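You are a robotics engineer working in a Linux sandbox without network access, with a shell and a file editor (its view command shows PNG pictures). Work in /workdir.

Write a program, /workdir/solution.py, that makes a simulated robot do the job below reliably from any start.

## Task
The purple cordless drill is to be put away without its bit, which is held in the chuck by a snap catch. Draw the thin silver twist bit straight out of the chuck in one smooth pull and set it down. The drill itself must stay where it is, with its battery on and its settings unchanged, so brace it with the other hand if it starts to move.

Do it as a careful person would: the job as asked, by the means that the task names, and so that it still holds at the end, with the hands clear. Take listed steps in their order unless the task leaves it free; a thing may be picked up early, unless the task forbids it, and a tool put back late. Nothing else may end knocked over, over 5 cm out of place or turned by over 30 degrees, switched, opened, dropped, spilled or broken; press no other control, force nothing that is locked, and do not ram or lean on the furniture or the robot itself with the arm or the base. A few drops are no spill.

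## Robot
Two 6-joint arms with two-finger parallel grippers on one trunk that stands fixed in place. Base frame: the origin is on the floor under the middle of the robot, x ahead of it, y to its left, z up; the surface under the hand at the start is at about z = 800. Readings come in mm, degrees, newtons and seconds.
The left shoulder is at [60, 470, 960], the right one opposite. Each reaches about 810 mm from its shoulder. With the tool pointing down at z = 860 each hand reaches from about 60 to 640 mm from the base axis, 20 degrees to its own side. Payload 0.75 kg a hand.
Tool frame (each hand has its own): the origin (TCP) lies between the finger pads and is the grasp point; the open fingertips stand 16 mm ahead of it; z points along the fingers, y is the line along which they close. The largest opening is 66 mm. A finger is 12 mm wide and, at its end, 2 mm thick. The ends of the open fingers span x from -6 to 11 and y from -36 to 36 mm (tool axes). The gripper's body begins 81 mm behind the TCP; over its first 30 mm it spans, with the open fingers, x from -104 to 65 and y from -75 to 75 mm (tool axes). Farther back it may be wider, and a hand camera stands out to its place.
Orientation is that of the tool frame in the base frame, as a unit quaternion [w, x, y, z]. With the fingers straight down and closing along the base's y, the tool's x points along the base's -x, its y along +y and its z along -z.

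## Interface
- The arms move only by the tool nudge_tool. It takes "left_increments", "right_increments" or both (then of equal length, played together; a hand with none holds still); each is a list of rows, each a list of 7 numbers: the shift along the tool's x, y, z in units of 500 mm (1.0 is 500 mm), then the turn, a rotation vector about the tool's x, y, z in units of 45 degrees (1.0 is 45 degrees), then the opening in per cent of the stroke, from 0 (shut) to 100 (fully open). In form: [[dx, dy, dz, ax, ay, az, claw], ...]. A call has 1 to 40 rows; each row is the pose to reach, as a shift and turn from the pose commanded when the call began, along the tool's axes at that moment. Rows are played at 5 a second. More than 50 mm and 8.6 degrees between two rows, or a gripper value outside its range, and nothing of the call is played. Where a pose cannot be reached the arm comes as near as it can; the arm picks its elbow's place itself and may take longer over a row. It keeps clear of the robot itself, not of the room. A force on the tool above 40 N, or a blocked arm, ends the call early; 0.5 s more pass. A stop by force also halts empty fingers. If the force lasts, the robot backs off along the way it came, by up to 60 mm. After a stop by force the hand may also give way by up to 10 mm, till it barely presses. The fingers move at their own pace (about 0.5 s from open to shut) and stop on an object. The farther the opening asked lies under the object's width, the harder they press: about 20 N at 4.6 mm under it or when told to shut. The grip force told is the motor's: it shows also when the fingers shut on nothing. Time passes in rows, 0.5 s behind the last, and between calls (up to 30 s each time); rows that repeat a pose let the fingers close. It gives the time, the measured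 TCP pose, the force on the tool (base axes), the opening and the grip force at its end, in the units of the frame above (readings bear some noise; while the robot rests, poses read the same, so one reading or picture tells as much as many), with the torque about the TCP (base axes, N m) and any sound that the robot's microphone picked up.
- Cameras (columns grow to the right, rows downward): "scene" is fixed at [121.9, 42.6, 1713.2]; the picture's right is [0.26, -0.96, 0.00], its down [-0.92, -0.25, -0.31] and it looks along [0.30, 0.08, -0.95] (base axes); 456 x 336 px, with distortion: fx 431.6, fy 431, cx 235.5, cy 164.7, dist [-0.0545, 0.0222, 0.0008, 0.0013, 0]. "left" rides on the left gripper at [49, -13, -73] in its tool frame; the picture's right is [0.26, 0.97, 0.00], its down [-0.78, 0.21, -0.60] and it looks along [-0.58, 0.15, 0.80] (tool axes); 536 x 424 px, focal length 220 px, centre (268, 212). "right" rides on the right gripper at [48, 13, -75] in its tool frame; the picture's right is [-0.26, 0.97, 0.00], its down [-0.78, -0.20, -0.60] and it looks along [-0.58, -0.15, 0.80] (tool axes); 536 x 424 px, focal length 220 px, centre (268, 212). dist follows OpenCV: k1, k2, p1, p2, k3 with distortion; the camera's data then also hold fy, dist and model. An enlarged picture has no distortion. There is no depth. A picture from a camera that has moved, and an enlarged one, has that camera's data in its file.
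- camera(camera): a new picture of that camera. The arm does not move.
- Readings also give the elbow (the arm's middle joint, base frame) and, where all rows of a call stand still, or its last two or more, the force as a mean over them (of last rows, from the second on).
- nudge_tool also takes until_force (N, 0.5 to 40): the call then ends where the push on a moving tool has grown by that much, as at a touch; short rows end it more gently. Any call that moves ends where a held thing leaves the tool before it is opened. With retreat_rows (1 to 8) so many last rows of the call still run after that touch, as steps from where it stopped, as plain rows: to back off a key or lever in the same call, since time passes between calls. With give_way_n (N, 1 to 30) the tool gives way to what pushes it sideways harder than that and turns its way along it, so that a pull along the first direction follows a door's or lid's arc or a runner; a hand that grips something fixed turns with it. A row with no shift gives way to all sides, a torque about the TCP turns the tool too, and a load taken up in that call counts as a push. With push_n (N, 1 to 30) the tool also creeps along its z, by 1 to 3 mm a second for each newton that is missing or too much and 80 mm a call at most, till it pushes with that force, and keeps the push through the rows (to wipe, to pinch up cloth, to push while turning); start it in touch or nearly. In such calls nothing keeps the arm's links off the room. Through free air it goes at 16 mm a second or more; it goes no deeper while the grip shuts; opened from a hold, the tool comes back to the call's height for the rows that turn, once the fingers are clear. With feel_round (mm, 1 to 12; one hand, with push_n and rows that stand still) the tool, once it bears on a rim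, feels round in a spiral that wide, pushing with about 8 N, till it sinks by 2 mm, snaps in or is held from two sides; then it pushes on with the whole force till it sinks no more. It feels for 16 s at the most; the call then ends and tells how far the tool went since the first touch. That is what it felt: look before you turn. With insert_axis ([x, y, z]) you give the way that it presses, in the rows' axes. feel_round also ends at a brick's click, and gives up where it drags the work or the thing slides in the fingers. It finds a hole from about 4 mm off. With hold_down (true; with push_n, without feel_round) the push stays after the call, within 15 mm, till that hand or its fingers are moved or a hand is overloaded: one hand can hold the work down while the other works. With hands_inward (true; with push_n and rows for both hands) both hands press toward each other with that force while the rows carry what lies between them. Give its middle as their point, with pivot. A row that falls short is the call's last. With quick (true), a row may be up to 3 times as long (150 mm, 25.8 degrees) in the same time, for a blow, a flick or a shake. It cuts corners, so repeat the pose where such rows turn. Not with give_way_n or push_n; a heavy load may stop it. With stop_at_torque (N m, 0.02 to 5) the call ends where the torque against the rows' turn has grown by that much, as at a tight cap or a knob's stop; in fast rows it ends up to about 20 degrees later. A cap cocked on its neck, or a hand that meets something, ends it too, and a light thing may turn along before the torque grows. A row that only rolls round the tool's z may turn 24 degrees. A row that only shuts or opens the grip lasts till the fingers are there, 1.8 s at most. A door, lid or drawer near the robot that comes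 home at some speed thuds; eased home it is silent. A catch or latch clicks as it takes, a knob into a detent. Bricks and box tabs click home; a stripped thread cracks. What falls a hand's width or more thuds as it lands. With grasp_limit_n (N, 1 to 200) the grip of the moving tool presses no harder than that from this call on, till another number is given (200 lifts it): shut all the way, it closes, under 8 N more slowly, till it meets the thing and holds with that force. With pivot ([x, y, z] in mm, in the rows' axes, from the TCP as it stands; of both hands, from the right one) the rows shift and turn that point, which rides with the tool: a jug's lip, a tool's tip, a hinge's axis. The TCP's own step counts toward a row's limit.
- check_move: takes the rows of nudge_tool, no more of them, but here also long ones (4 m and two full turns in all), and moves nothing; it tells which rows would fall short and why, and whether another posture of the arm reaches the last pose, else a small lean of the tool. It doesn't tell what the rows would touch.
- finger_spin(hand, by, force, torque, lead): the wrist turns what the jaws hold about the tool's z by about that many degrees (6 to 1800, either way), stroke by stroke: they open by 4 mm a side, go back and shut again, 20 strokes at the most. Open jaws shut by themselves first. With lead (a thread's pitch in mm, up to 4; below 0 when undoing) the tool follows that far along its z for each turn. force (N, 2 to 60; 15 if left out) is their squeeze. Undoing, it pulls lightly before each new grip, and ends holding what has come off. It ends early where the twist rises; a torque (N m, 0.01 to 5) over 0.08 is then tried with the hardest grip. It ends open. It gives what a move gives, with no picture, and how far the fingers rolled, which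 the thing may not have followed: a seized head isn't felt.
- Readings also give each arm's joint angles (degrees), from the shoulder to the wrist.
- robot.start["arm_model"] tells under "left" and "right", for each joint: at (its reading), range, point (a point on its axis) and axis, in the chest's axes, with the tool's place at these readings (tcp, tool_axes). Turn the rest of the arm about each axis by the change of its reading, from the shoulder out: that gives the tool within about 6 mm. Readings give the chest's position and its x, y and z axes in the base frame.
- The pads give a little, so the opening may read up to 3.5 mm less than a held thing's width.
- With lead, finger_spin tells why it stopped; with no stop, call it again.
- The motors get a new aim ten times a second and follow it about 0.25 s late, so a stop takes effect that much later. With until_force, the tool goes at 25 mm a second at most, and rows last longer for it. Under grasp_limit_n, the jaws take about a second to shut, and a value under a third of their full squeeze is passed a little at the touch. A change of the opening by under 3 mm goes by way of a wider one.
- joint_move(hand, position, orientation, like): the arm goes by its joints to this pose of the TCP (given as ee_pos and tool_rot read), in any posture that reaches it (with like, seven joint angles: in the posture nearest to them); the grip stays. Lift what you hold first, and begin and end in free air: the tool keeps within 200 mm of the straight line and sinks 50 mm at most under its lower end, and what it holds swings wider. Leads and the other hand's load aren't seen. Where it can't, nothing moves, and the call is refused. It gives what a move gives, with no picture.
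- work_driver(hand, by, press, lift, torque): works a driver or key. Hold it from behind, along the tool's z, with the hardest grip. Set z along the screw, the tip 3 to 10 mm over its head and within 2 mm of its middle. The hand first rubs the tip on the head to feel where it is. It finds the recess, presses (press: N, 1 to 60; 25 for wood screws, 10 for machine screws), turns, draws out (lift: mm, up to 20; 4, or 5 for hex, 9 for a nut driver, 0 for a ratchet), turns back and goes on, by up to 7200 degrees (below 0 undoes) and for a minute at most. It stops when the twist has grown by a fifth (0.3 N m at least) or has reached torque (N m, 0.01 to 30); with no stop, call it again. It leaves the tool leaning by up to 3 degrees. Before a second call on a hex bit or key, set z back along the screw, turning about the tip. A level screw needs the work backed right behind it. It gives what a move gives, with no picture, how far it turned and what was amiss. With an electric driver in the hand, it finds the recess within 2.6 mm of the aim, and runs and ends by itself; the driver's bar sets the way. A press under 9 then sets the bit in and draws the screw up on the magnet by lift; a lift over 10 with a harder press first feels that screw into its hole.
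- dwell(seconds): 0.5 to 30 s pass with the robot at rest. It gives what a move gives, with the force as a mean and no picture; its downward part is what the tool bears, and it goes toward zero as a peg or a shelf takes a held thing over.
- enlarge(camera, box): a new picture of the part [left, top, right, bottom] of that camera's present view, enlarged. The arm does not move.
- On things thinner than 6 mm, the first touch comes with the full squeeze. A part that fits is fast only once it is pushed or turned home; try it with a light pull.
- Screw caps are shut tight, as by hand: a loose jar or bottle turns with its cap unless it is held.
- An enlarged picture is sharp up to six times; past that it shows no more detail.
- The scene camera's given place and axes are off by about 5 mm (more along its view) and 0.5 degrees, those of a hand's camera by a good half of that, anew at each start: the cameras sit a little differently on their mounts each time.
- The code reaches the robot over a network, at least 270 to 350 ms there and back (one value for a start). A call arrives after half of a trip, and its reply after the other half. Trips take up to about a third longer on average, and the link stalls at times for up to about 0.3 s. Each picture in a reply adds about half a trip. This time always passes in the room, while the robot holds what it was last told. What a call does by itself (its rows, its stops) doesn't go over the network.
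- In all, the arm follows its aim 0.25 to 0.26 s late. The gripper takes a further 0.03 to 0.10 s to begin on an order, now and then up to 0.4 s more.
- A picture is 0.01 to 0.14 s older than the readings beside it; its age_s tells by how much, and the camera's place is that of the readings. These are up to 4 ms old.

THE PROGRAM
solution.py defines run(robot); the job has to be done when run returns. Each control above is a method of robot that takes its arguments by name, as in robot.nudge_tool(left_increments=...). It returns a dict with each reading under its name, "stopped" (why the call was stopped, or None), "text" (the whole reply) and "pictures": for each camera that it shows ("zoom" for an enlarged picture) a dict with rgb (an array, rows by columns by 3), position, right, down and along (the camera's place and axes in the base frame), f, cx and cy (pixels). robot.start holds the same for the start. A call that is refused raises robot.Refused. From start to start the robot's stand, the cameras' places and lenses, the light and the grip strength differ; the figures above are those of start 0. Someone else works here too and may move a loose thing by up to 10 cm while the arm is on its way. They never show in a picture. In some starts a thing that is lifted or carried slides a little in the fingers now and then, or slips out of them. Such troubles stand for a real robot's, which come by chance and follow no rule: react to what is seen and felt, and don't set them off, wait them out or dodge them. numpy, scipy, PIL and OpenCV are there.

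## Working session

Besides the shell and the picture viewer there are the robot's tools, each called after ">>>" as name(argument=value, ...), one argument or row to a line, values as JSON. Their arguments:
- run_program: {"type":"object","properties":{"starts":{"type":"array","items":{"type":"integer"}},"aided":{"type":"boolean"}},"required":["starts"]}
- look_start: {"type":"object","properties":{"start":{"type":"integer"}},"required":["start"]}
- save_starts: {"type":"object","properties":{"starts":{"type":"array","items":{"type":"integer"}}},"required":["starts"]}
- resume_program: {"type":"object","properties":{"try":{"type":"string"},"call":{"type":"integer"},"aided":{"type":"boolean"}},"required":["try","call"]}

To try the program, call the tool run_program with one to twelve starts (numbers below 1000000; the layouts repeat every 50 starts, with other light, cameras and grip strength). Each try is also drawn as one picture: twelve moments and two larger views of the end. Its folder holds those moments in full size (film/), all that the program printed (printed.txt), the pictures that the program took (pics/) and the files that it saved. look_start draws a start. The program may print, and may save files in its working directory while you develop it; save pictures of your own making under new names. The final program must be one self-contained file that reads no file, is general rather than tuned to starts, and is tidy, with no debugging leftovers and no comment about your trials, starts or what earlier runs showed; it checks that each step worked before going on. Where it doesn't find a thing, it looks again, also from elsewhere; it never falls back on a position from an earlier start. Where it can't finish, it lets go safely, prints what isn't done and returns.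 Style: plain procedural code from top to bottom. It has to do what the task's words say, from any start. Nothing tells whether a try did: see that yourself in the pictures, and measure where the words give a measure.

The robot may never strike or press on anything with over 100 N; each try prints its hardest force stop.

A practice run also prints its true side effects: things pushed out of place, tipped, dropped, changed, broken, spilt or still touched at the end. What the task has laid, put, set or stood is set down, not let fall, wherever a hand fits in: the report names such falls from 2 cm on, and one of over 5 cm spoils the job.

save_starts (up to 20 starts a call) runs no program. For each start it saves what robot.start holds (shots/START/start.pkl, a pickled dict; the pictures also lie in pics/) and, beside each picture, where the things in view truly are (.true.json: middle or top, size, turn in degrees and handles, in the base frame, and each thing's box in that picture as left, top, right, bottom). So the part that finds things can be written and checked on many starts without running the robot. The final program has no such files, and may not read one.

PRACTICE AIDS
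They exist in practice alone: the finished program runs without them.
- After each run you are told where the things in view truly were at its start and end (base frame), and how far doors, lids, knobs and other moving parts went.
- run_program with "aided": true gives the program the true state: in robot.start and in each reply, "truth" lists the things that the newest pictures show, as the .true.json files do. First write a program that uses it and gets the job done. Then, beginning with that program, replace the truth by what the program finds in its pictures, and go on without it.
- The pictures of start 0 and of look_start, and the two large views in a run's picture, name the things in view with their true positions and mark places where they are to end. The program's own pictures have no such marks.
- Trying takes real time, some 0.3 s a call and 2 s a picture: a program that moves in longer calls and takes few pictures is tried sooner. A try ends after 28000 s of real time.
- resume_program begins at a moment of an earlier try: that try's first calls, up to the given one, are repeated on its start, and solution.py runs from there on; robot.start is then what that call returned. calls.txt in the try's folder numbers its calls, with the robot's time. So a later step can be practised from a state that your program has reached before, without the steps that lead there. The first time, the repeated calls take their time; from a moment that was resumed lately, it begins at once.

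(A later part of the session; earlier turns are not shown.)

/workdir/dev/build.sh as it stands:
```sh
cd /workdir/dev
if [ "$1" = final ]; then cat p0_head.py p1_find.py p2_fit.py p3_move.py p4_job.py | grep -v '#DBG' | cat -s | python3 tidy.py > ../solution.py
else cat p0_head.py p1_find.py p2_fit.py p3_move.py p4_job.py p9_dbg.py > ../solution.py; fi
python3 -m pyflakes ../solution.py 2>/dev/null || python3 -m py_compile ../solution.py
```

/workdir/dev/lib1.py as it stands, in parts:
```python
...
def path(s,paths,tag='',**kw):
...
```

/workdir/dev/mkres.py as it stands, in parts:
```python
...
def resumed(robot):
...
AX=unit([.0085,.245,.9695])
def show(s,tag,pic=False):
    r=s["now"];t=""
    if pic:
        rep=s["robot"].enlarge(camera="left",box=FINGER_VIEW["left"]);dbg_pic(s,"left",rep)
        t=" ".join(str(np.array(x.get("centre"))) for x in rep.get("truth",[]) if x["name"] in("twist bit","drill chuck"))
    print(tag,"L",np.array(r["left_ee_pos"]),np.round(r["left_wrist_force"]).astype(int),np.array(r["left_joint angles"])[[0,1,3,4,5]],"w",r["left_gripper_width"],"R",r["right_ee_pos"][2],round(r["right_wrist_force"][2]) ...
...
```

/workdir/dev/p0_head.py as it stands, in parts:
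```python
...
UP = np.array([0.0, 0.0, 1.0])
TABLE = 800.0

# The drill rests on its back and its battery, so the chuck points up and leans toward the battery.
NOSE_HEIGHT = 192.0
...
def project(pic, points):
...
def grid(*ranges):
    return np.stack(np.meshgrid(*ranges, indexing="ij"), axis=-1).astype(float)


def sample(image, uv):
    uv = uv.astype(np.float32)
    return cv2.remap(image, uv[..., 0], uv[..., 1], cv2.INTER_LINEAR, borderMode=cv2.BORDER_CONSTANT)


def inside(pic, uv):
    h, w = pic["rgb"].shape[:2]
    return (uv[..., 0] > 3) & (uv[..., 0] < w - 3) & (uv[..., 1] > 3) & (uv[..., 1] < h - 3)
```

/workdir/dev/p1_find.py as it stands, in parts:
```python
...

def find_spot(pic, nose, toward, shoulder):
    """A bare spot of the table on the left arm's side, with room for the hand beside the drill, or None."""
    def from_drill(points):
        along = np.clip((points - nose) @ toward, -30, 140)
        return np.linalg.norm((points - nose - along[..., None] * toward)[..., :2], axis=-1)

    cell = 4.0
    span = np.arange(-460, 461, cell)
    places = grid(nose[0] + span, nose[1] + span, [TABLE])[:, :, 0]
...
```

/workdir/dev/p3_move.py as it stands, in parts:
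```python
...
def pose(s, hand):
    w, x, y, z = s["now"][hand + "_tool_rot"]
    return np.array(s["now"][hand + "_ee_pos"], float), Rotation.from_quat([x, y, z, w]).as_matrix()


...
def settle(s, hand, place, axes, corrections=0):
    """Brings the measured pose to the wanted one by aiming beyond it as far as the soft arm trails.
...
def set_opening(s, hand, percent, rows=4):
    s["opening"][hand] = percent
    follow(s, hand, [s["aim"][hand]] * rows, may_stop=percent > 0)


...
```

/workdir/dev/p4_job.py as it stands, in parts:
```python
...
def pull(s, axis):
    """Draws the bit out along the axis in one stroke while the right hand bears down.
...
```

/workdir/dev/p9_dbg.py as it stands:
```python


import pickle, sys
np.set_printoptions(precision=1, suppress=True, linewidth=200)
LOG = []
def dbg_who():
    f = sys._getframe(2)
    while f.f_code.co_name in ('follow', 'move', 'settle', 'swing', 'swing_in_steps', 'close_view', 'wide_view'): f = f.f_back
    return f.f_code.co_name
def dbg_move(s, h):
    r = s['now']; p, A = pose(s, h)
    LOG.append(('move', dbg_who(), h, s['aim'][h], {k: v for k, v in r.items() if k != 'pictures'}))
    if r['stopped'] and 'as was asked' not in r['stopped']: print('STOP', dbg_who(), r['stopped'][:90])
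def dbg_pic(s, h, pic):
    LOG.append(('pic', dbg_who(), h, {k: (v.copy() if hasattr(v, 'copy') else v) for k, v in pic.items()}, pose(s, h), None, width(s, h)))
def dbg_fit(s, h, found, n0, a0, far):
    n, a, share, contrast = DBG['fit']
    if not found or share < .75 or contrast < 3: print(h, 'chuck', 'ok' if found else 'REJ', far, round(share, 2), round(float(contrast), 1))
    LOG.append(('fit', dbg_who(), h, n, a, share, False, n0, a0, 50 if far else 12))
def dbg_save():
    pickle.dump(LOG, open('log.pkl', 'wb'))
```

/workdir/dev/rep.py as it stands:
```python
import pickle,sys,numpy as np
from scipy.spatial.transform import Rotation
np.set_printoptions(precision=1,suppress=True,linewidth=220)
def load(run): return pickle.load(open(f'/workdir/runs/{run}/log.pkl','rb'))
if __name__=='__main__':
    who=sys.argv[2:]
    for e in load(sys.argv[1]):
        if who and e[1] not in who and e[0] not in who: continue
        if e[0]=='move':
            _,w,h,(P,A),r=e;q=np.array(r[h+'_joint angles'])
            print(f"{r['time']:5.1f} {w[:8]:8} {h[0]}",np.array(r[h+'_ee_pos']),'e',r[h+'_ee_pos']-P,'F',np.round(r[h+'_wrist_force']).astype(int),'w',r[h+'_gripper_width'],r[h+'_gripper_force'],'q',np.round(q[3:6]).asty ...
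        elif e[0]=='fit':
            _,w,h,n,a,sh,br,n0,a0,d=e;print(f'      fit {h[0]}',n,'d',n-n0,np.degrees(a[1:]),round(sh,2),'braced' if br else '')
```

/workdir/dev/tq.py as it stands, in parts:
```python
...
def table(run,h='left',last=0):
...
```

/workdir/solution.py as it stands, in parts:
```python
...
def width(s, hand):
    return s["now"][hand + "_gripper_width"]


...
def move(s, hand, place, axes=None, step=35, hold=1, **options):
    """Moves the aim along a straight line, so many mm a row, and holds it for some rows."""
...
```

View /workdir/tmp/m1.png

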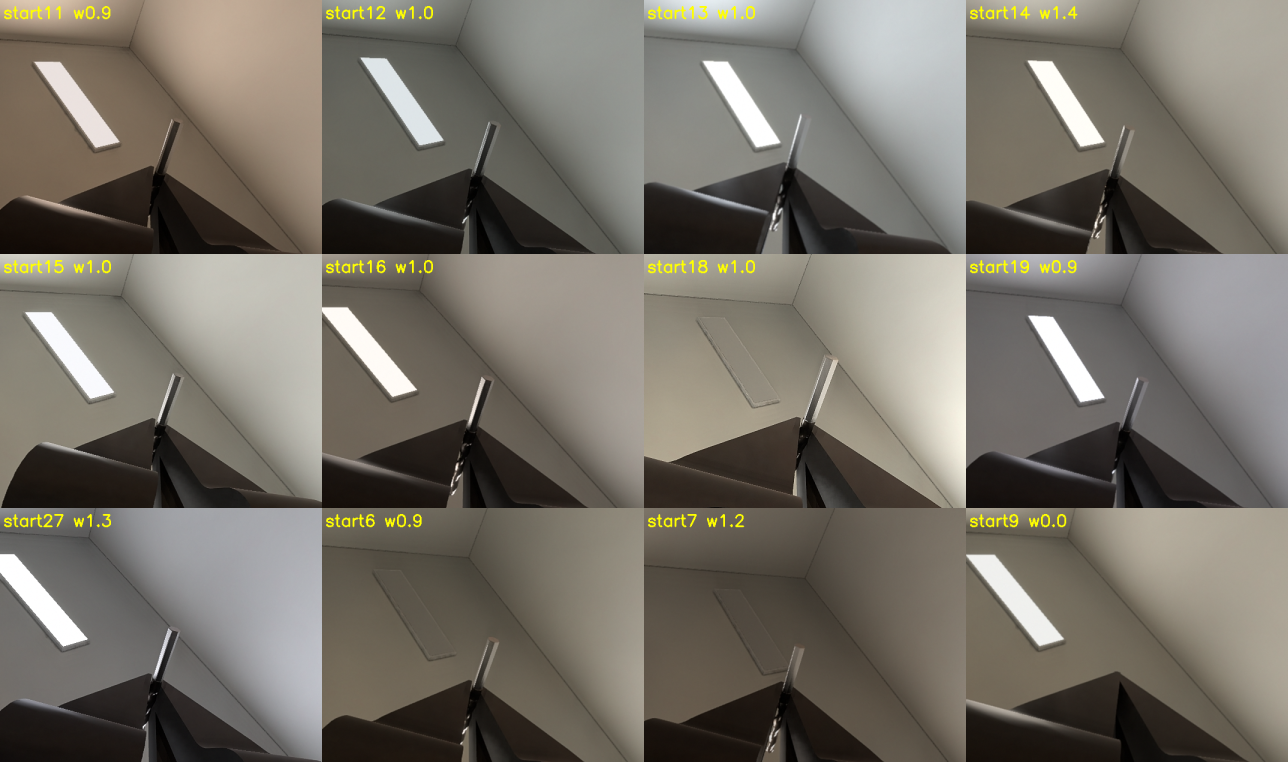

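View /workdir/tmp/m2.png

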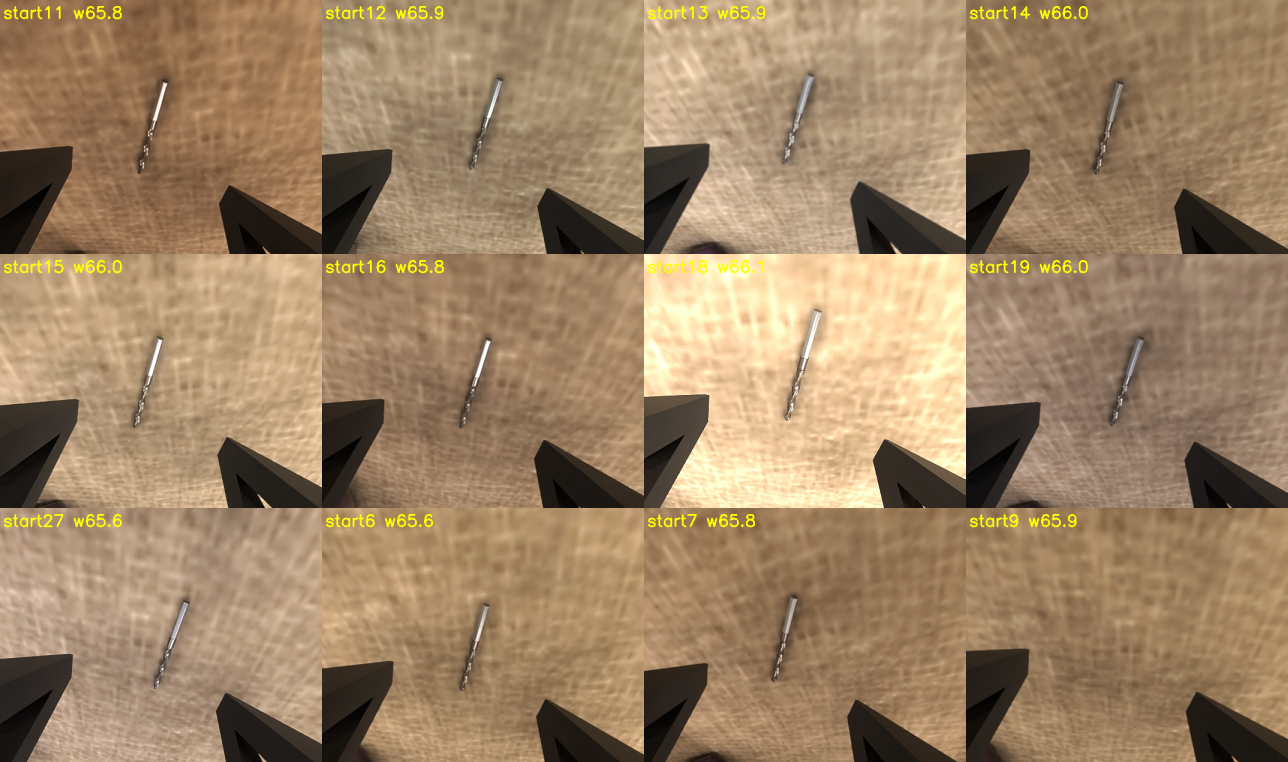

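```bash
cd /workdir/dev; sed -i 's/rep=s\["robot"\].enlarge(camera="left",box=FINGER_VIEW\["left"\]);dbg_pic(s,"left",rep)/rep=s["robot"].enlarge(camera="left",box=FINGER_VIEW["left"]);dbg_pic(s,"left",{**rep["pictures"]["zoom"],**s["mount"]["left"]})/' mkres.py; ls ../shots | tr '\n' ' '; cat > x3.py <<'E'
def run(robot):
    s=resumed(robot)
    show(s,'0')
    set_opening(s,"left",30,rows=2)
    p,A=pose(s,"left")
    settle(s,"left",p+1.3*A[:,2],A,corrections=3)
    set_opening(s,"left",0)
    show(s,'repinch')
    pull(s,AX)
    show(s,'pulled')
    dbg_save()
E
python3 mkres.py 037_start9 pull x3.py
```

```text
0 1 10 11 12 13 14 15 16 17 18 19 2 20 21 22 23 24 25 26 27 28 29 3 30 31 32 33 34 35 36 37 38 39 4 40 41 42 43 44 45 46 47 48 49 5 6 7 8 9   File "/workdir/dev/mkres.py", line 28
    rep=s["robot"].enlarge(camera="left",box=FINGER_VIEW["left"]);dbg_pic(s,"left",{**rep["pictures"]["zoom"],**s["mount"]["left"]})
                                                                                    ^^
SyntaxError: f-string: expecting a valid expression after '{'
```

>>> resume_program(
  try="037_start9",
  call=39,
)

```text
start 9: the program crashed; ended at 59 s after 0 calls; force stops 0; side effects: chuck is still touched; drill bit is still touched; picture: runs/038_start9/film.png
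truly, at the start (base frame, mm): drill chuck middle [516.0, 90.0, 963.0], turned to -0.0 degrees (shut 0.0, open 360.0); twist bit middle [516.0, 100.0, 1001.0], turned -92.0 degrees; drill clutch ring middle [515.0, 83.0, 933.0], turned to 300.0 degrees (shut 0.0, open 300.0); drill trigger middle [516.0, 121.0, 897.0], slid to -0.0 (shut 0.0, open 8.0); cordless drill middle [515.0, 123.0, 862.0], turned -92.0 degrees; drill gear switch middle [514.0, 37.0, 898.0], slid to 0.0 (shut 0.0, open 10.0); drill battery middle [520.0, 239.0, 859.0], turned -92.0 degrees; battery latch middle [558.0, 234.0, 889.0], turned to -0.0 degrees (shut 0.0, open 10.0)
truly, at the end (base frame, mm): drill chuck middle [515.0, 90.0, 963.0], turned to 0.8 degrees (shut 0.0, open 360.0); twist bit middle [515.0, 99.0, 1001.0], turned -91.0 degrees; drill clutch ring middle [515.0, 82.0, 933.0], turned to 300.0 degrees (shut 0.0, open 300.0); drill trigger middle [516.0, 121.0, 897.0], slid to -0.0 (shut 0.0, open 8.0); cordless drill middle [515.0, 123.0, 862.0], turned -92.0 degrees; battery latch middle [558.0, 234.0, 889.0], turned to -0.0 degrees (shut 0.0, open 10.0); drill battery middle [519.0, 239.0, 859.0], turned -92.0 degrees; hex key middle [781.0, 179.0, 806.0], turned -90.0 degrees; parts tray middle [822.0, 224.0, 820.0], turned -93.0 degrees; electric guitar middle [1066.0, -248.0, 829.0], turned -30.0 degrees; ash test board middle [690.0, 470.0, 821.0], turned 0.0 degrees
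truly, parts that move: drill chuck turns from 0 (shut) to 360 (open) degrees: -0 at the start, -0 to 0.9 on the way, 0.8 at the end; drill clutch ring turns from 0 (shut) to 300 (open) degrees: 300 at the start, 300 to 300 on the way, 300 at the end; drill trigger slides from 0 (shut) to 8 (open) mm: -0 at the start, -0 to -0 on the way, -0 at the end; drill gear switch slides from 0 (shut) to 10 (open) mm: 0 at the start, 0 to 0 on the way, 0 at the end; battery latch turns from 0 (shut) to 10 (open) degrees: -0 at the start, -0 to -0 on the way, -0 at the end; guitar tone knob turns from 0 (shut) to 300 (open) degrees: 150 at the start, 150 to 150 on the way, 150 at the end; guitar volume knob turns from 0 (shut) to 300 (open) degrees: 0 at the start, 0 to 0 on the way, 0 at the end
Traceback (most recent call last):
  File "solution.py", line 672, in run
    s["mount"] = {hand: mount_of(s, hand) for hand in PARK}
                        ~~~~~~~~^^^^^^^^^
  File "solution.py", line 445, in mount_of
    pic = s["robot"].start["pictures"][hand]
          ~~~~~~~~~~~~~~~~~~~~~~~~~~~~^^^^^^
KeyError: 'left'
```

```bash
cd /workdir/dev; sed -i 's/dbg_pic(s,"left",{\*\*rep\["pictures"\]\["zoom"\],\*\*s\["mount"\]\["left"\]})/dbg_pic(s,"left",{{**rep["pictures"]["zoom"],**s["mount"]["left"]}})/' mkres.py; python3 mkres.py 037_start9 pull x3.py && tail -5 ../solution.py
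```

```text
    set_opening(s,"left",0)
    show(s,'repinch')
    pull(s,AX)
    show(s,'pulled')
    dbg_save()
```

>>> resume_program(
  try="037_start9",
  call=39,
)

```text
start 9: the program ran to its end; ended at 71 s after 7 calls; force stops 0; side effects: chuck is still touched; drill bit is still touched; picture: runs/039_start9/film.png
truly, at the start (base frame, mm): drill chuck middle [516.0, 90.0, 963.0], turned to -0.0 degrees (shut 0.0, open 360.0); twist bit middle [516.0, 100.0, 1001.0], turned -92.0 degrees; drill clutch ring middle [515.0, 83.0, 933.0], turned to 300.0 degrees (shut 0.0, open 300.0); drill trigger middle [516.0, 121.0, 897.0], slid to -0.0 (shut 0.0, open 8.0); cordless drill middle [515.0, 123.0, 862.0], turned -92.0 degrees; drill gear switch middle [514.0, 37.0, 898.0], slid to 0.0 (shut 0.0, open 10.0); drill battery middle [520.0, 239.0, 859.0], turned -92.0 degrees; battery latch middle [558.0, 234.0, 889.0], turned to -0.0 degrees (shut 0.0, open 10.0)
truly, at the end (base frame, mm): drill chuck middle [515.0, 90.0, 963.0], turned to 0.7 degrees (shut 0.0, open 360.0); twist bit middle [522.0, 125.0, 1102.0], turned -102.0 degrees; drill clutch ring middle [515.0, 82.0, 933.0], turned to 300.0 degrees (shut 0.0, open 300.0); drill trigger middle [516.0, 120.0, 897.0], slid to -0.0 (shut 0.0, open 8.0); cordless drill middle [515.0, 122.0, 862.0], turned -92.0 degrees; battery latch middle [558.0, 234.0, 889.0], turned to -0.0 degrees (shut 0.0, open 10.0); drill battery middle [520.0, 239.0, 859.0], turned -92.0 degrees; parts tray middle [822.0, 224.0, 820.0], turned -93.0 degrees; electric guitar middle [1066.0, -248.0, 829.0], turned -30.0 degrees
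truly, parts that move: drill chuck turns from 0 (shut) to 360 (open) degrees: -0 at the start, -0 to 0.8 on the way, 0.7 at the end; drill clutch ring turns from 0 (shut) to 300 (open) degrees: 300 at the start, 300 to 300 on the way, 300 at the end; drill trigger slides from 0 (shut) to 8 (open) mm: -0 at the start, -0 to -0 on the way, -0 at the end; drill gear switch slides from 0 (shut) to 10 (open) mm: 0 at the start, 0 to 0 on the way, 0 at the end; battery latch turns from 0 (shut) to 10 (open) degrees: -0 at the start, -0 to -0 on the way, -0 at the end; drill direction switch slides from -4 (shut) to 4 (open) mm: -4 at the start, -4 to -4 on the way, -4 at the end
0 L [ 509.4   98.9 1001.2] [-8  7  3] [ 39.6  27.2 112.2   0.2 -57.8] w 1.1 R 969.8 4   
repinch L [ 510.4   98.1 1000.8] [-8  6  3] [ 39.7  27.4 111.9   0.4 -57.7] w 0.8 R 969.8 5   
pull True 102 0.6
pulled L [ 518.3  122.1 1101.6] [ 0 -2 -9] [ 37.2  19.1 110.1  -0.2 -58.6] w 0.6 R 969.9 3
```

```bash
cd /workdir/dev; cat > x3.py <<'E'
def run(robot):
    s=resumed(robot)
    show(s,'0')
    p,A=pose(s,"left")
    for k in range(6):
        g=width(s,"left")
        if abs(g-GOAL)<.2: break
        p=p+A[:,2]*np.clip((g-GOAL)*1.8,-2,2)
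        set_opening(s,"left",30,rows=2)
        settle(s,"left",p,A,corrections=3)
        set_opening(s,"left",0)
        show(s,'repinch')
    pull(s,AX)
    show(s,'pulled')
    dbg_save()
GOAL=1.8
E
python3 mkres.py 037_start9 pull x3.py && tail -2 ../solution.py
```

```text
    dbg_save()
GOAL=1.8
```

>>> resume_program(
  try="037_start9",
  call=39,
)

```text
start 9: the program ran to its end; ended at 119 s after 34 calls; force stops 0; side effects: chuck is still touched; drill bit is still touched; picture: runs/040_start9/film.png
truly, at the start (base frame, mm): drill chuck middle [516.0, 90.0, 963.0], turned to -0.0 degrees (shut 0.0, open 360.0); twist bit middle [516.0, 100.0, 1001.0], turned -92.0 degrees; drill clutch ring middle [515.0, 83.0, 933.0], turned to 300.0 degrees (shut 0.0, open 300.0); drill trigger middle [516.0, 121.0, 897.0], slid to -0.0 (shut 0.0, open 8.0); cordless drill middle [515.0, 123.0, 862.0], turned -92.0 degrees; drill gear switch middle [514.0, 37.0, 898.0], slid to 0.0 (shut 0.0, open 10.0); drill battery middle [520.0, 239.0, 859.0], turned -92.0 degrees; battery latch middle [558.0, 234.0, 889.0], turned to -0.0 degrees (shut 0.0, open 10.0)
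truly, at the end (base frame, mm): drill chuck middle [515.0, 89.0, 963.0], turned to 0.6 degrees (shut 0.0, open 360.0); twist bit middle [522.0, 126.0, 1102.0], turned -107.0 degrees; drill clutch ring middle [515.0, 82.0, 933.0], turned to 300.0 degrees (shut 0.0, open 300.0); drill trigger middle [516.0, 120.0, 897.0], slid to -0.0 (shut 0.0, open 8.0); cordless drill middle [515.0, 122.0, 862.0], turned -92.0 degrees; battery latch middle [558.0, 233.0, 889.0], turned to -0.0 degrees (shut 0.0, open 10.0); drill battery middle [519.0, 238.0, 859.0], turned -92.0 degrees; parts tray middle [822.0, 224.0, 820.0], turned -93.0 degrees; electric guitar middle [1066.0, -248.0, 829.0], turned -30.0 degrees
truly, parts that move: drill chuck turns from 0 (shut) to 360 (open) degrees: -0 at the start, -0 to 0.8 on the way, 0.6 at the end; drill clutch ring turns from 0 (shut) to 300 (open) degrees: 300 at the start, 300 to 300 on the way, 300 at the end; drill trigger slides from 0 (shut) to 8 (open) mm: -0 at the start, -0 to -0 on the way, -0 at the end; drill gear switch slides from 0 (shut) to 10 (open) mm: 0 at the start, 0 to 0 on the way, 0 at the end; battery latch turns from 0 (shut) to 10 (open) degrees: -0 at the start, -0 to -0 on the way, -0 at the end; drill direction switch slides from -4 (shut) to 4 (open) mm: -4 at the start, -4 to -4 on the way, -4 at the end
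0 L [ 509.4   98.9 1001.2] [-8  7  3] [ 39.6  27.2 112.2   0.2 -57.8] w 1.1 R 969.8 4   
repinch L [507.9 100.  999.5] [ 5 -2  0] [ 39.7  27.1 112.7   0.5 -58. ] w 2.9 R 969.7 5   
repinch L [ 510.3   98.6 1002.4] [-7  6  1] [ 39.6  27.1 112.    0.2 -57.5] w 0.8 R 969.7 4   
repinch L [508.   99.9 999.2] [ 6 -5  1] [ 39.6  27.1 112.7   0.1 -58. ] w 2.8 R 969.7 5   
repinch L [ 510.9   98.2 1002. ] [-4  3  0] [ 39.6  27.2 111.9   0.2 -57.3] w 1.0 R 969.7 4   
repinch L [508.2  99.5 999.1] [ 4 -2  0] [ 39.6  27.2 112.6   0.2 -58. ] w 2.8 R 969.7 3   
repinch L [ 510.6   98.2 1002.4] [-7  5  1] [ 39.6  27.2 111.9   0.3 -57.6] w 1.2 R 969.7 5   
pull True 103 0.5
pulled L [ 517.9  123.1 1103.2] [ 1 -1 -9] [ 37.1  18.8 110.2  -0.1 -58.5] w 0.5 R 970.0 3
```

```bash
cd /workdir/dev; cat > x3.py <<'E'
def run(robot):
    s=resumed(robot)
    p,A=s["aim"]["left"]
    out=[]
    for k in range(16):
        g=width(s,"left");out.append(g)
        if LO<=g<=HI: break
        p=p+A[:,2]*(.6 if g>HI else -.6)
        set_opening(s,"left",30,rows=2)
        move(s,"left",p-3*A[:,2],A,hold=1)
        move(s,"left",p,A,step=1.5,hold=2)
        set_opening(s,"left",0)
    print(out)
    pull(s,AX)
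    show(s,'pulled')
    dbg_save()
LO,HI=1.6,2.4
E
python3 mkres.py 037_start9 pull x3.py && tail -1 ../solution.py
```

```text
LO,HI=1.6,2.4
```

>>> resume_program(
  try="037_start9",
  call=39,
)

```text
start 9: the program ran to its end; ended at 79 s after 12 calls; force stops 0; side effects: chuck is still touched; drill bit is still touched; picture: runs/041_start9/film.png
truly, at the start (base frame, mm): drill chuck middle [516.0, 90.0, 963.0], turned to -0.0 degrees (shut 0.0, open 360.0); twist bit middle [516.0, 100.0, 1001.0], turned -92.0 degrees; drill clutch ring middle [515.0, 83.0, 933.0], turned to 300.0 degrees (shut 0.0, open 300.0); drill trigger middle [516.0, 121.0, 897.0], slid to -0.0 (shut 0.0, open 8.0); cordless drill middle [515.0, 123.0, 862.0], turned -92.0 degrees; drill gear switch middle [514.0, 37.0, 898.0], slid to 0.0 (shut 0.0, open 10.0); drill battery middle [520.0, 239.0, 859.0], turned -92.0 degrees; battery latch middle [558.0, 234.0, 889.0], turned to -0.0 degrees (shut 0.0, open 10.0)
truly, at the end (base frame, mm): drill chuck middle [515.0, 90.0, 963.0], turned to 0.5 degrees (shut 0.0, open 360.0); twist bit middle [522.0, 125.0, 1102.0], turned -101.0 degrees; drill clutch ring middle [515.0, 82.0, 933.0], turned to 300.0 degrees (shut 0.0, open 300.0); drill trigger middle [516.0, 120.0, 897.0], slid to -0.0 (shut 0.0, open 8.0); cordless drill middle [515.0, 122.0, 862.0], turned -92.0 degrees; battery latch middle [558.0, 234.0, 889.0], turned to -0.0 degrees (shut 0.0, open 10.0); drill battery middle [519.0, 239.0, 859.0], turned -92.0 degrees; parts tray middle [822.0, 224.0, 820.0], turned -93.0 degrees; electric guitar middle [1066.0, -248.0, 829.0], turned -30.0 degrees
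truly, parts that move: drill chuck turns from 0 (shut) to 360 (open) degrees: -0 at the start, -0 to 0.8 on the way, 0.5 at the end; drill clutch ring turns from 0 (shut) to 300 (open) degrees: 300 at the start, 300 to 300 on the way, 300 at the end; drill trigger slides from 0 (shut) to 8 (open) mm: -0 at the start, -0 to -0 on the way, -0 at the end; drill gear switch slides from 0 (shut) to 10 (open) mm: 0 at the start, 0 to 0 on the way, 0 at the end; battery latch turns from 0 (shut) to 10 (open) degrees: -0 at the start, -0 to -0 on the way, -0 at the end; drill direction switch slides from -4 (shut) to 4 (open) mm: -4 at the start, -4 to -4 on the way, -4 at the end
[1.1, 1.5, 2.3]
pull True 101 1.3
pulled L [ 516.3  122.4 1100.2] [ 2 -3 -9] [ 37.   19.  110.6  -0.9 -59. ] w 1.3 R 970.1 2
```

```bash
cd /workdir/dev; cp p4_job.py p4_job_v2.py.bak; python3 - <<'E'
p=open('p1_find.py').read()
a=p.index('def find_spot')
p=p[:a]+'''def from_drill(points, nose, toward):
    """The level distance of points from the drill's middle line."""
    along = np.clip((points - nose) @ toward, -30, 140)
    return np.linalg.norm((points - nose - along[..., None] * toward)[..., :2], axis=-1)


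def map_table(pic, nose, toward):
    """Places on the table round the drill and how far the table is bare round each."""
    span = np.arange(-460, 461, MAP_CELL)
    places = grid(nose[0] + span, nose[1] + span, [TABLE])[:, :, 0]
    uv = project(pic, places)
    top = np.log(cv2.GaussianBlur(sample(pic["rgb"].astype(np.float32), uv), (0, 0), 1.5) + 8)
    ring = inside(pic, uv) & (np.abs(from_drill(places, nose, toward) - 95) < 35)
    if not ring.any():
        return places, np.zeros(ring.shape, np.float32)
    odd = top - np.median(top[ring], axis=0)
    light = odd.mean(axis=2).astype(np.float32)
    edge = np.hypot(cv2.Sobel(light, cv2.CV_32F, 1, 0), cv2.Sobel(light, cv2.CV_32F, 0, 1)) / 8
    bare = (np.abs(odd - light[..., None]).max(axis=2) < 0.09) & (np.abs(light) < 0.45) & (edge < 0.04)
    room = cv2.distanceTransform((bare & inside(pic, uv)).astype(np.uint8), cv2.DIST_L2, 5) * MAP_CELL
    patches = cv2.connectedComponents((room > 8).astype(np.uint8))[1]
    return places, room * np.isin(patches, patches[ring & (room > 20)])


def find_spot(table, nose, toward, shoulder):
    """A bare spot of the table on the left arm's side, with room for the hand beside the drill, or None."""
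    places, room = table
    reach = np.linalg.norm((places - shoulder)[..., :2], axis=-1)
    wrists = places + (shoulder - places) * (100 / np.maximum(reach, 100))[..., None]
    clearance = np.minimum(from_drill(places, nose, toward), from_drill(wrists, nose, toward))
    allowed = (room > 40) & (clearance > 120) & (reach > 280) & (reach < 500) & (places[..., 1] > nose[1] + 110)
    if not allowed.any():
        return None
    merit = np.minimum(room, 85) + 0.5 * np.minimum(clearance, 160) - 0.1 * np.linalg.norm(places - nose, axis=-1)
    return places[allowed][merit[allowed].argmax()]


def find_bit(pic, around, radius, table=None):
    """The middle and direction of the bit, a short grey line on the warm table near a place, or None.

    With a map of the table, only places that were bare count.
    """
    red, _, blue = np.moveaxis(cv2.GaussianBlur(pic["rgb"].astype(np.float32), (0, 0), 0.6) + 20, 2, 0)
    grey = np.log(blue / red)
    span = np.arange(-radius - 60, radius + 61, 1.5)
    offsets = grid(span, span)
    best, found = 0.04, None
    DBG['bit'] = 0 #DBG
    for yaw in np.radians(np.arange(0, 180, 4)):
        way = np.array([np.cos(yaw), np.sin(yaw), 0.0])
        places = [*around[:2], TABLE + 2] + offsets @ [way, np.cross(UP, way)]
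        uv = project(pic, places)
        line = cv2.blur(np.where(inside(pic, uv), sample(grey, uv), np.float32(1)), (3, 18))
        ridge = line - np.maximum(np.roll(line, 5, axis=1), np.roll(line, -5, axis=1))
        ridge[~inside(pic, uv)] = 0
        within, beyond = (np.stack([np.roll(ridge, k, axis=0), np.roll(ridge, -k, axis=0)]) for k in (9, 29))
        score = (within.min(axis=0) + within.mean(axis=0) / 2 - beyond.max(axis=0).clip(0)) / 1.5
        score[np.linalg.norm(offsets, axis=-1) > radius] = 0
        if table:
            score[sample(table[1], (places - table[0][0, 0])[..., 1::-1] / MAP_CELL) == 0] = 0
        DBG['bit'] = max(DBG['bit'], score.max()) #DBG
        if score.max() > best:
            best, found = score.max(), (places.reshape(-1, 3)[score.argmax()], way)
    return found

DBG = {} #DBG
'''
open('p1_find.py','w').write(p)
p=open('p0_head.py').read()
p=p.replace("TABLE = 800.0\n","TABLE = 800.0\nMAP_CELL = 4.0\n")
open('p0_head.py','w').write(p)
E
sh build.sh
cat > tb.py <<'E'
import sys,glob,os,time,numpy as np
from rep import load
sys.path.insert(0,'/workdir');import solution as S
for p in sorted(glob.glob('/workdir/runs/03[67]*')):
    r=os.path.basename(p);e=[e for e in load(r) if e[0]=='pic' and e[1]=='lay_down'][-1]
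    P,A=e[4];pic=dict(e[3]);pic['position']=P+A@pic['position']
    for k in('right','down','along'):pic[k]=A@pic[k]
    t=time.time();f=S.find_bit(pic,P,60)
    print(r,round(float(S.DBG['bit']),3),None if f is None else (f[0]-P,np.degrees(np.arctan2(f[1][1],f[1][0])).round(),np.degrees(np.arctan2(A[1,0],A[0,0])).round()%180),round(time.time()-t,2))
E
python3 tb.py
```

```text
036_start1 0.132 (array([ -2. ,  -0.8, -57. ]), np.float64(156.0), np.float64(157.0)) 0.15
036_start10 0.146 (array([ -7.6,   1.2, -55.1]), np.float64(160.0), np.float64(164.0)) 0.13
036_start17 0.112 (array([ -1.6,  -2.5, -52.6]), np.float64(148.0), np.float64(150.0)) 0.14
036_start27 0.115 (array([  3.5,   6.8, -52.5]), np.float64(164.0), np.float64(164.0)) 0.12
036_start3 0.123 (array([  1.9,  -2.7, -53. ]), np.float64(152.0), np.float64(153.0)) 0.12
036_start8 0.12 (array([ -4.9,   3.5, -52.2]), np.float64(144.0), np.float64(145.0)) 0.13
037_start11 0.132 (array([-10.7,   2.3, -55.1]), np.float64(152.0), np.float64(154.0)) 0.12
037_start12 0.115 (array([-11.1,   8.2, -56. ]), np.float64(156.0), np.float64(159.0)) 0.12
037_start13 0.137 (array([ -6.8,   6. , -53.1]), np.float64(148.0), np.float64(146.0)) 0.12
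037_start14 0.135 (array([ -4.1,  -1. , -55.2]), np.float64(148.0), np.float64(150.0)) 0.15
037_start15 0.131 (array([ -3.2,  -3.5, -54.7]), np.float64(156.0), np.float64(159.0)) 0.15
037_start16 0.126 (array([ -5.6,   2.7, -54.3]), np.float64(168.0), np.float64(166.0)) 0.13
037_start18 0.091 (array([ -7.6,   1.2, -54.9]), np.float64(160.0), np.float64(162.0)) 0.13
037_start19 0.136 (array([ -8.1,   6.8, -54. ]), np.float64(148.0), np.float64(147.0)) 0.15
037_start27 0.126 (array([  5.4,   7.8, -52.5]), np.float64(164.0), np.float64(164.0)) 0.15
037_start6 0.14 (array([  1.4,  -0.6, -55.2]), np.float64(156.0), np.float64(156.0)) 0.14
037_start7 0.141 (array([ -4.2,  -0.7, -54.8]), np.float64(144.0), np.float64(146.0)) 0.12
037_start9 0.031 None 0.12
```

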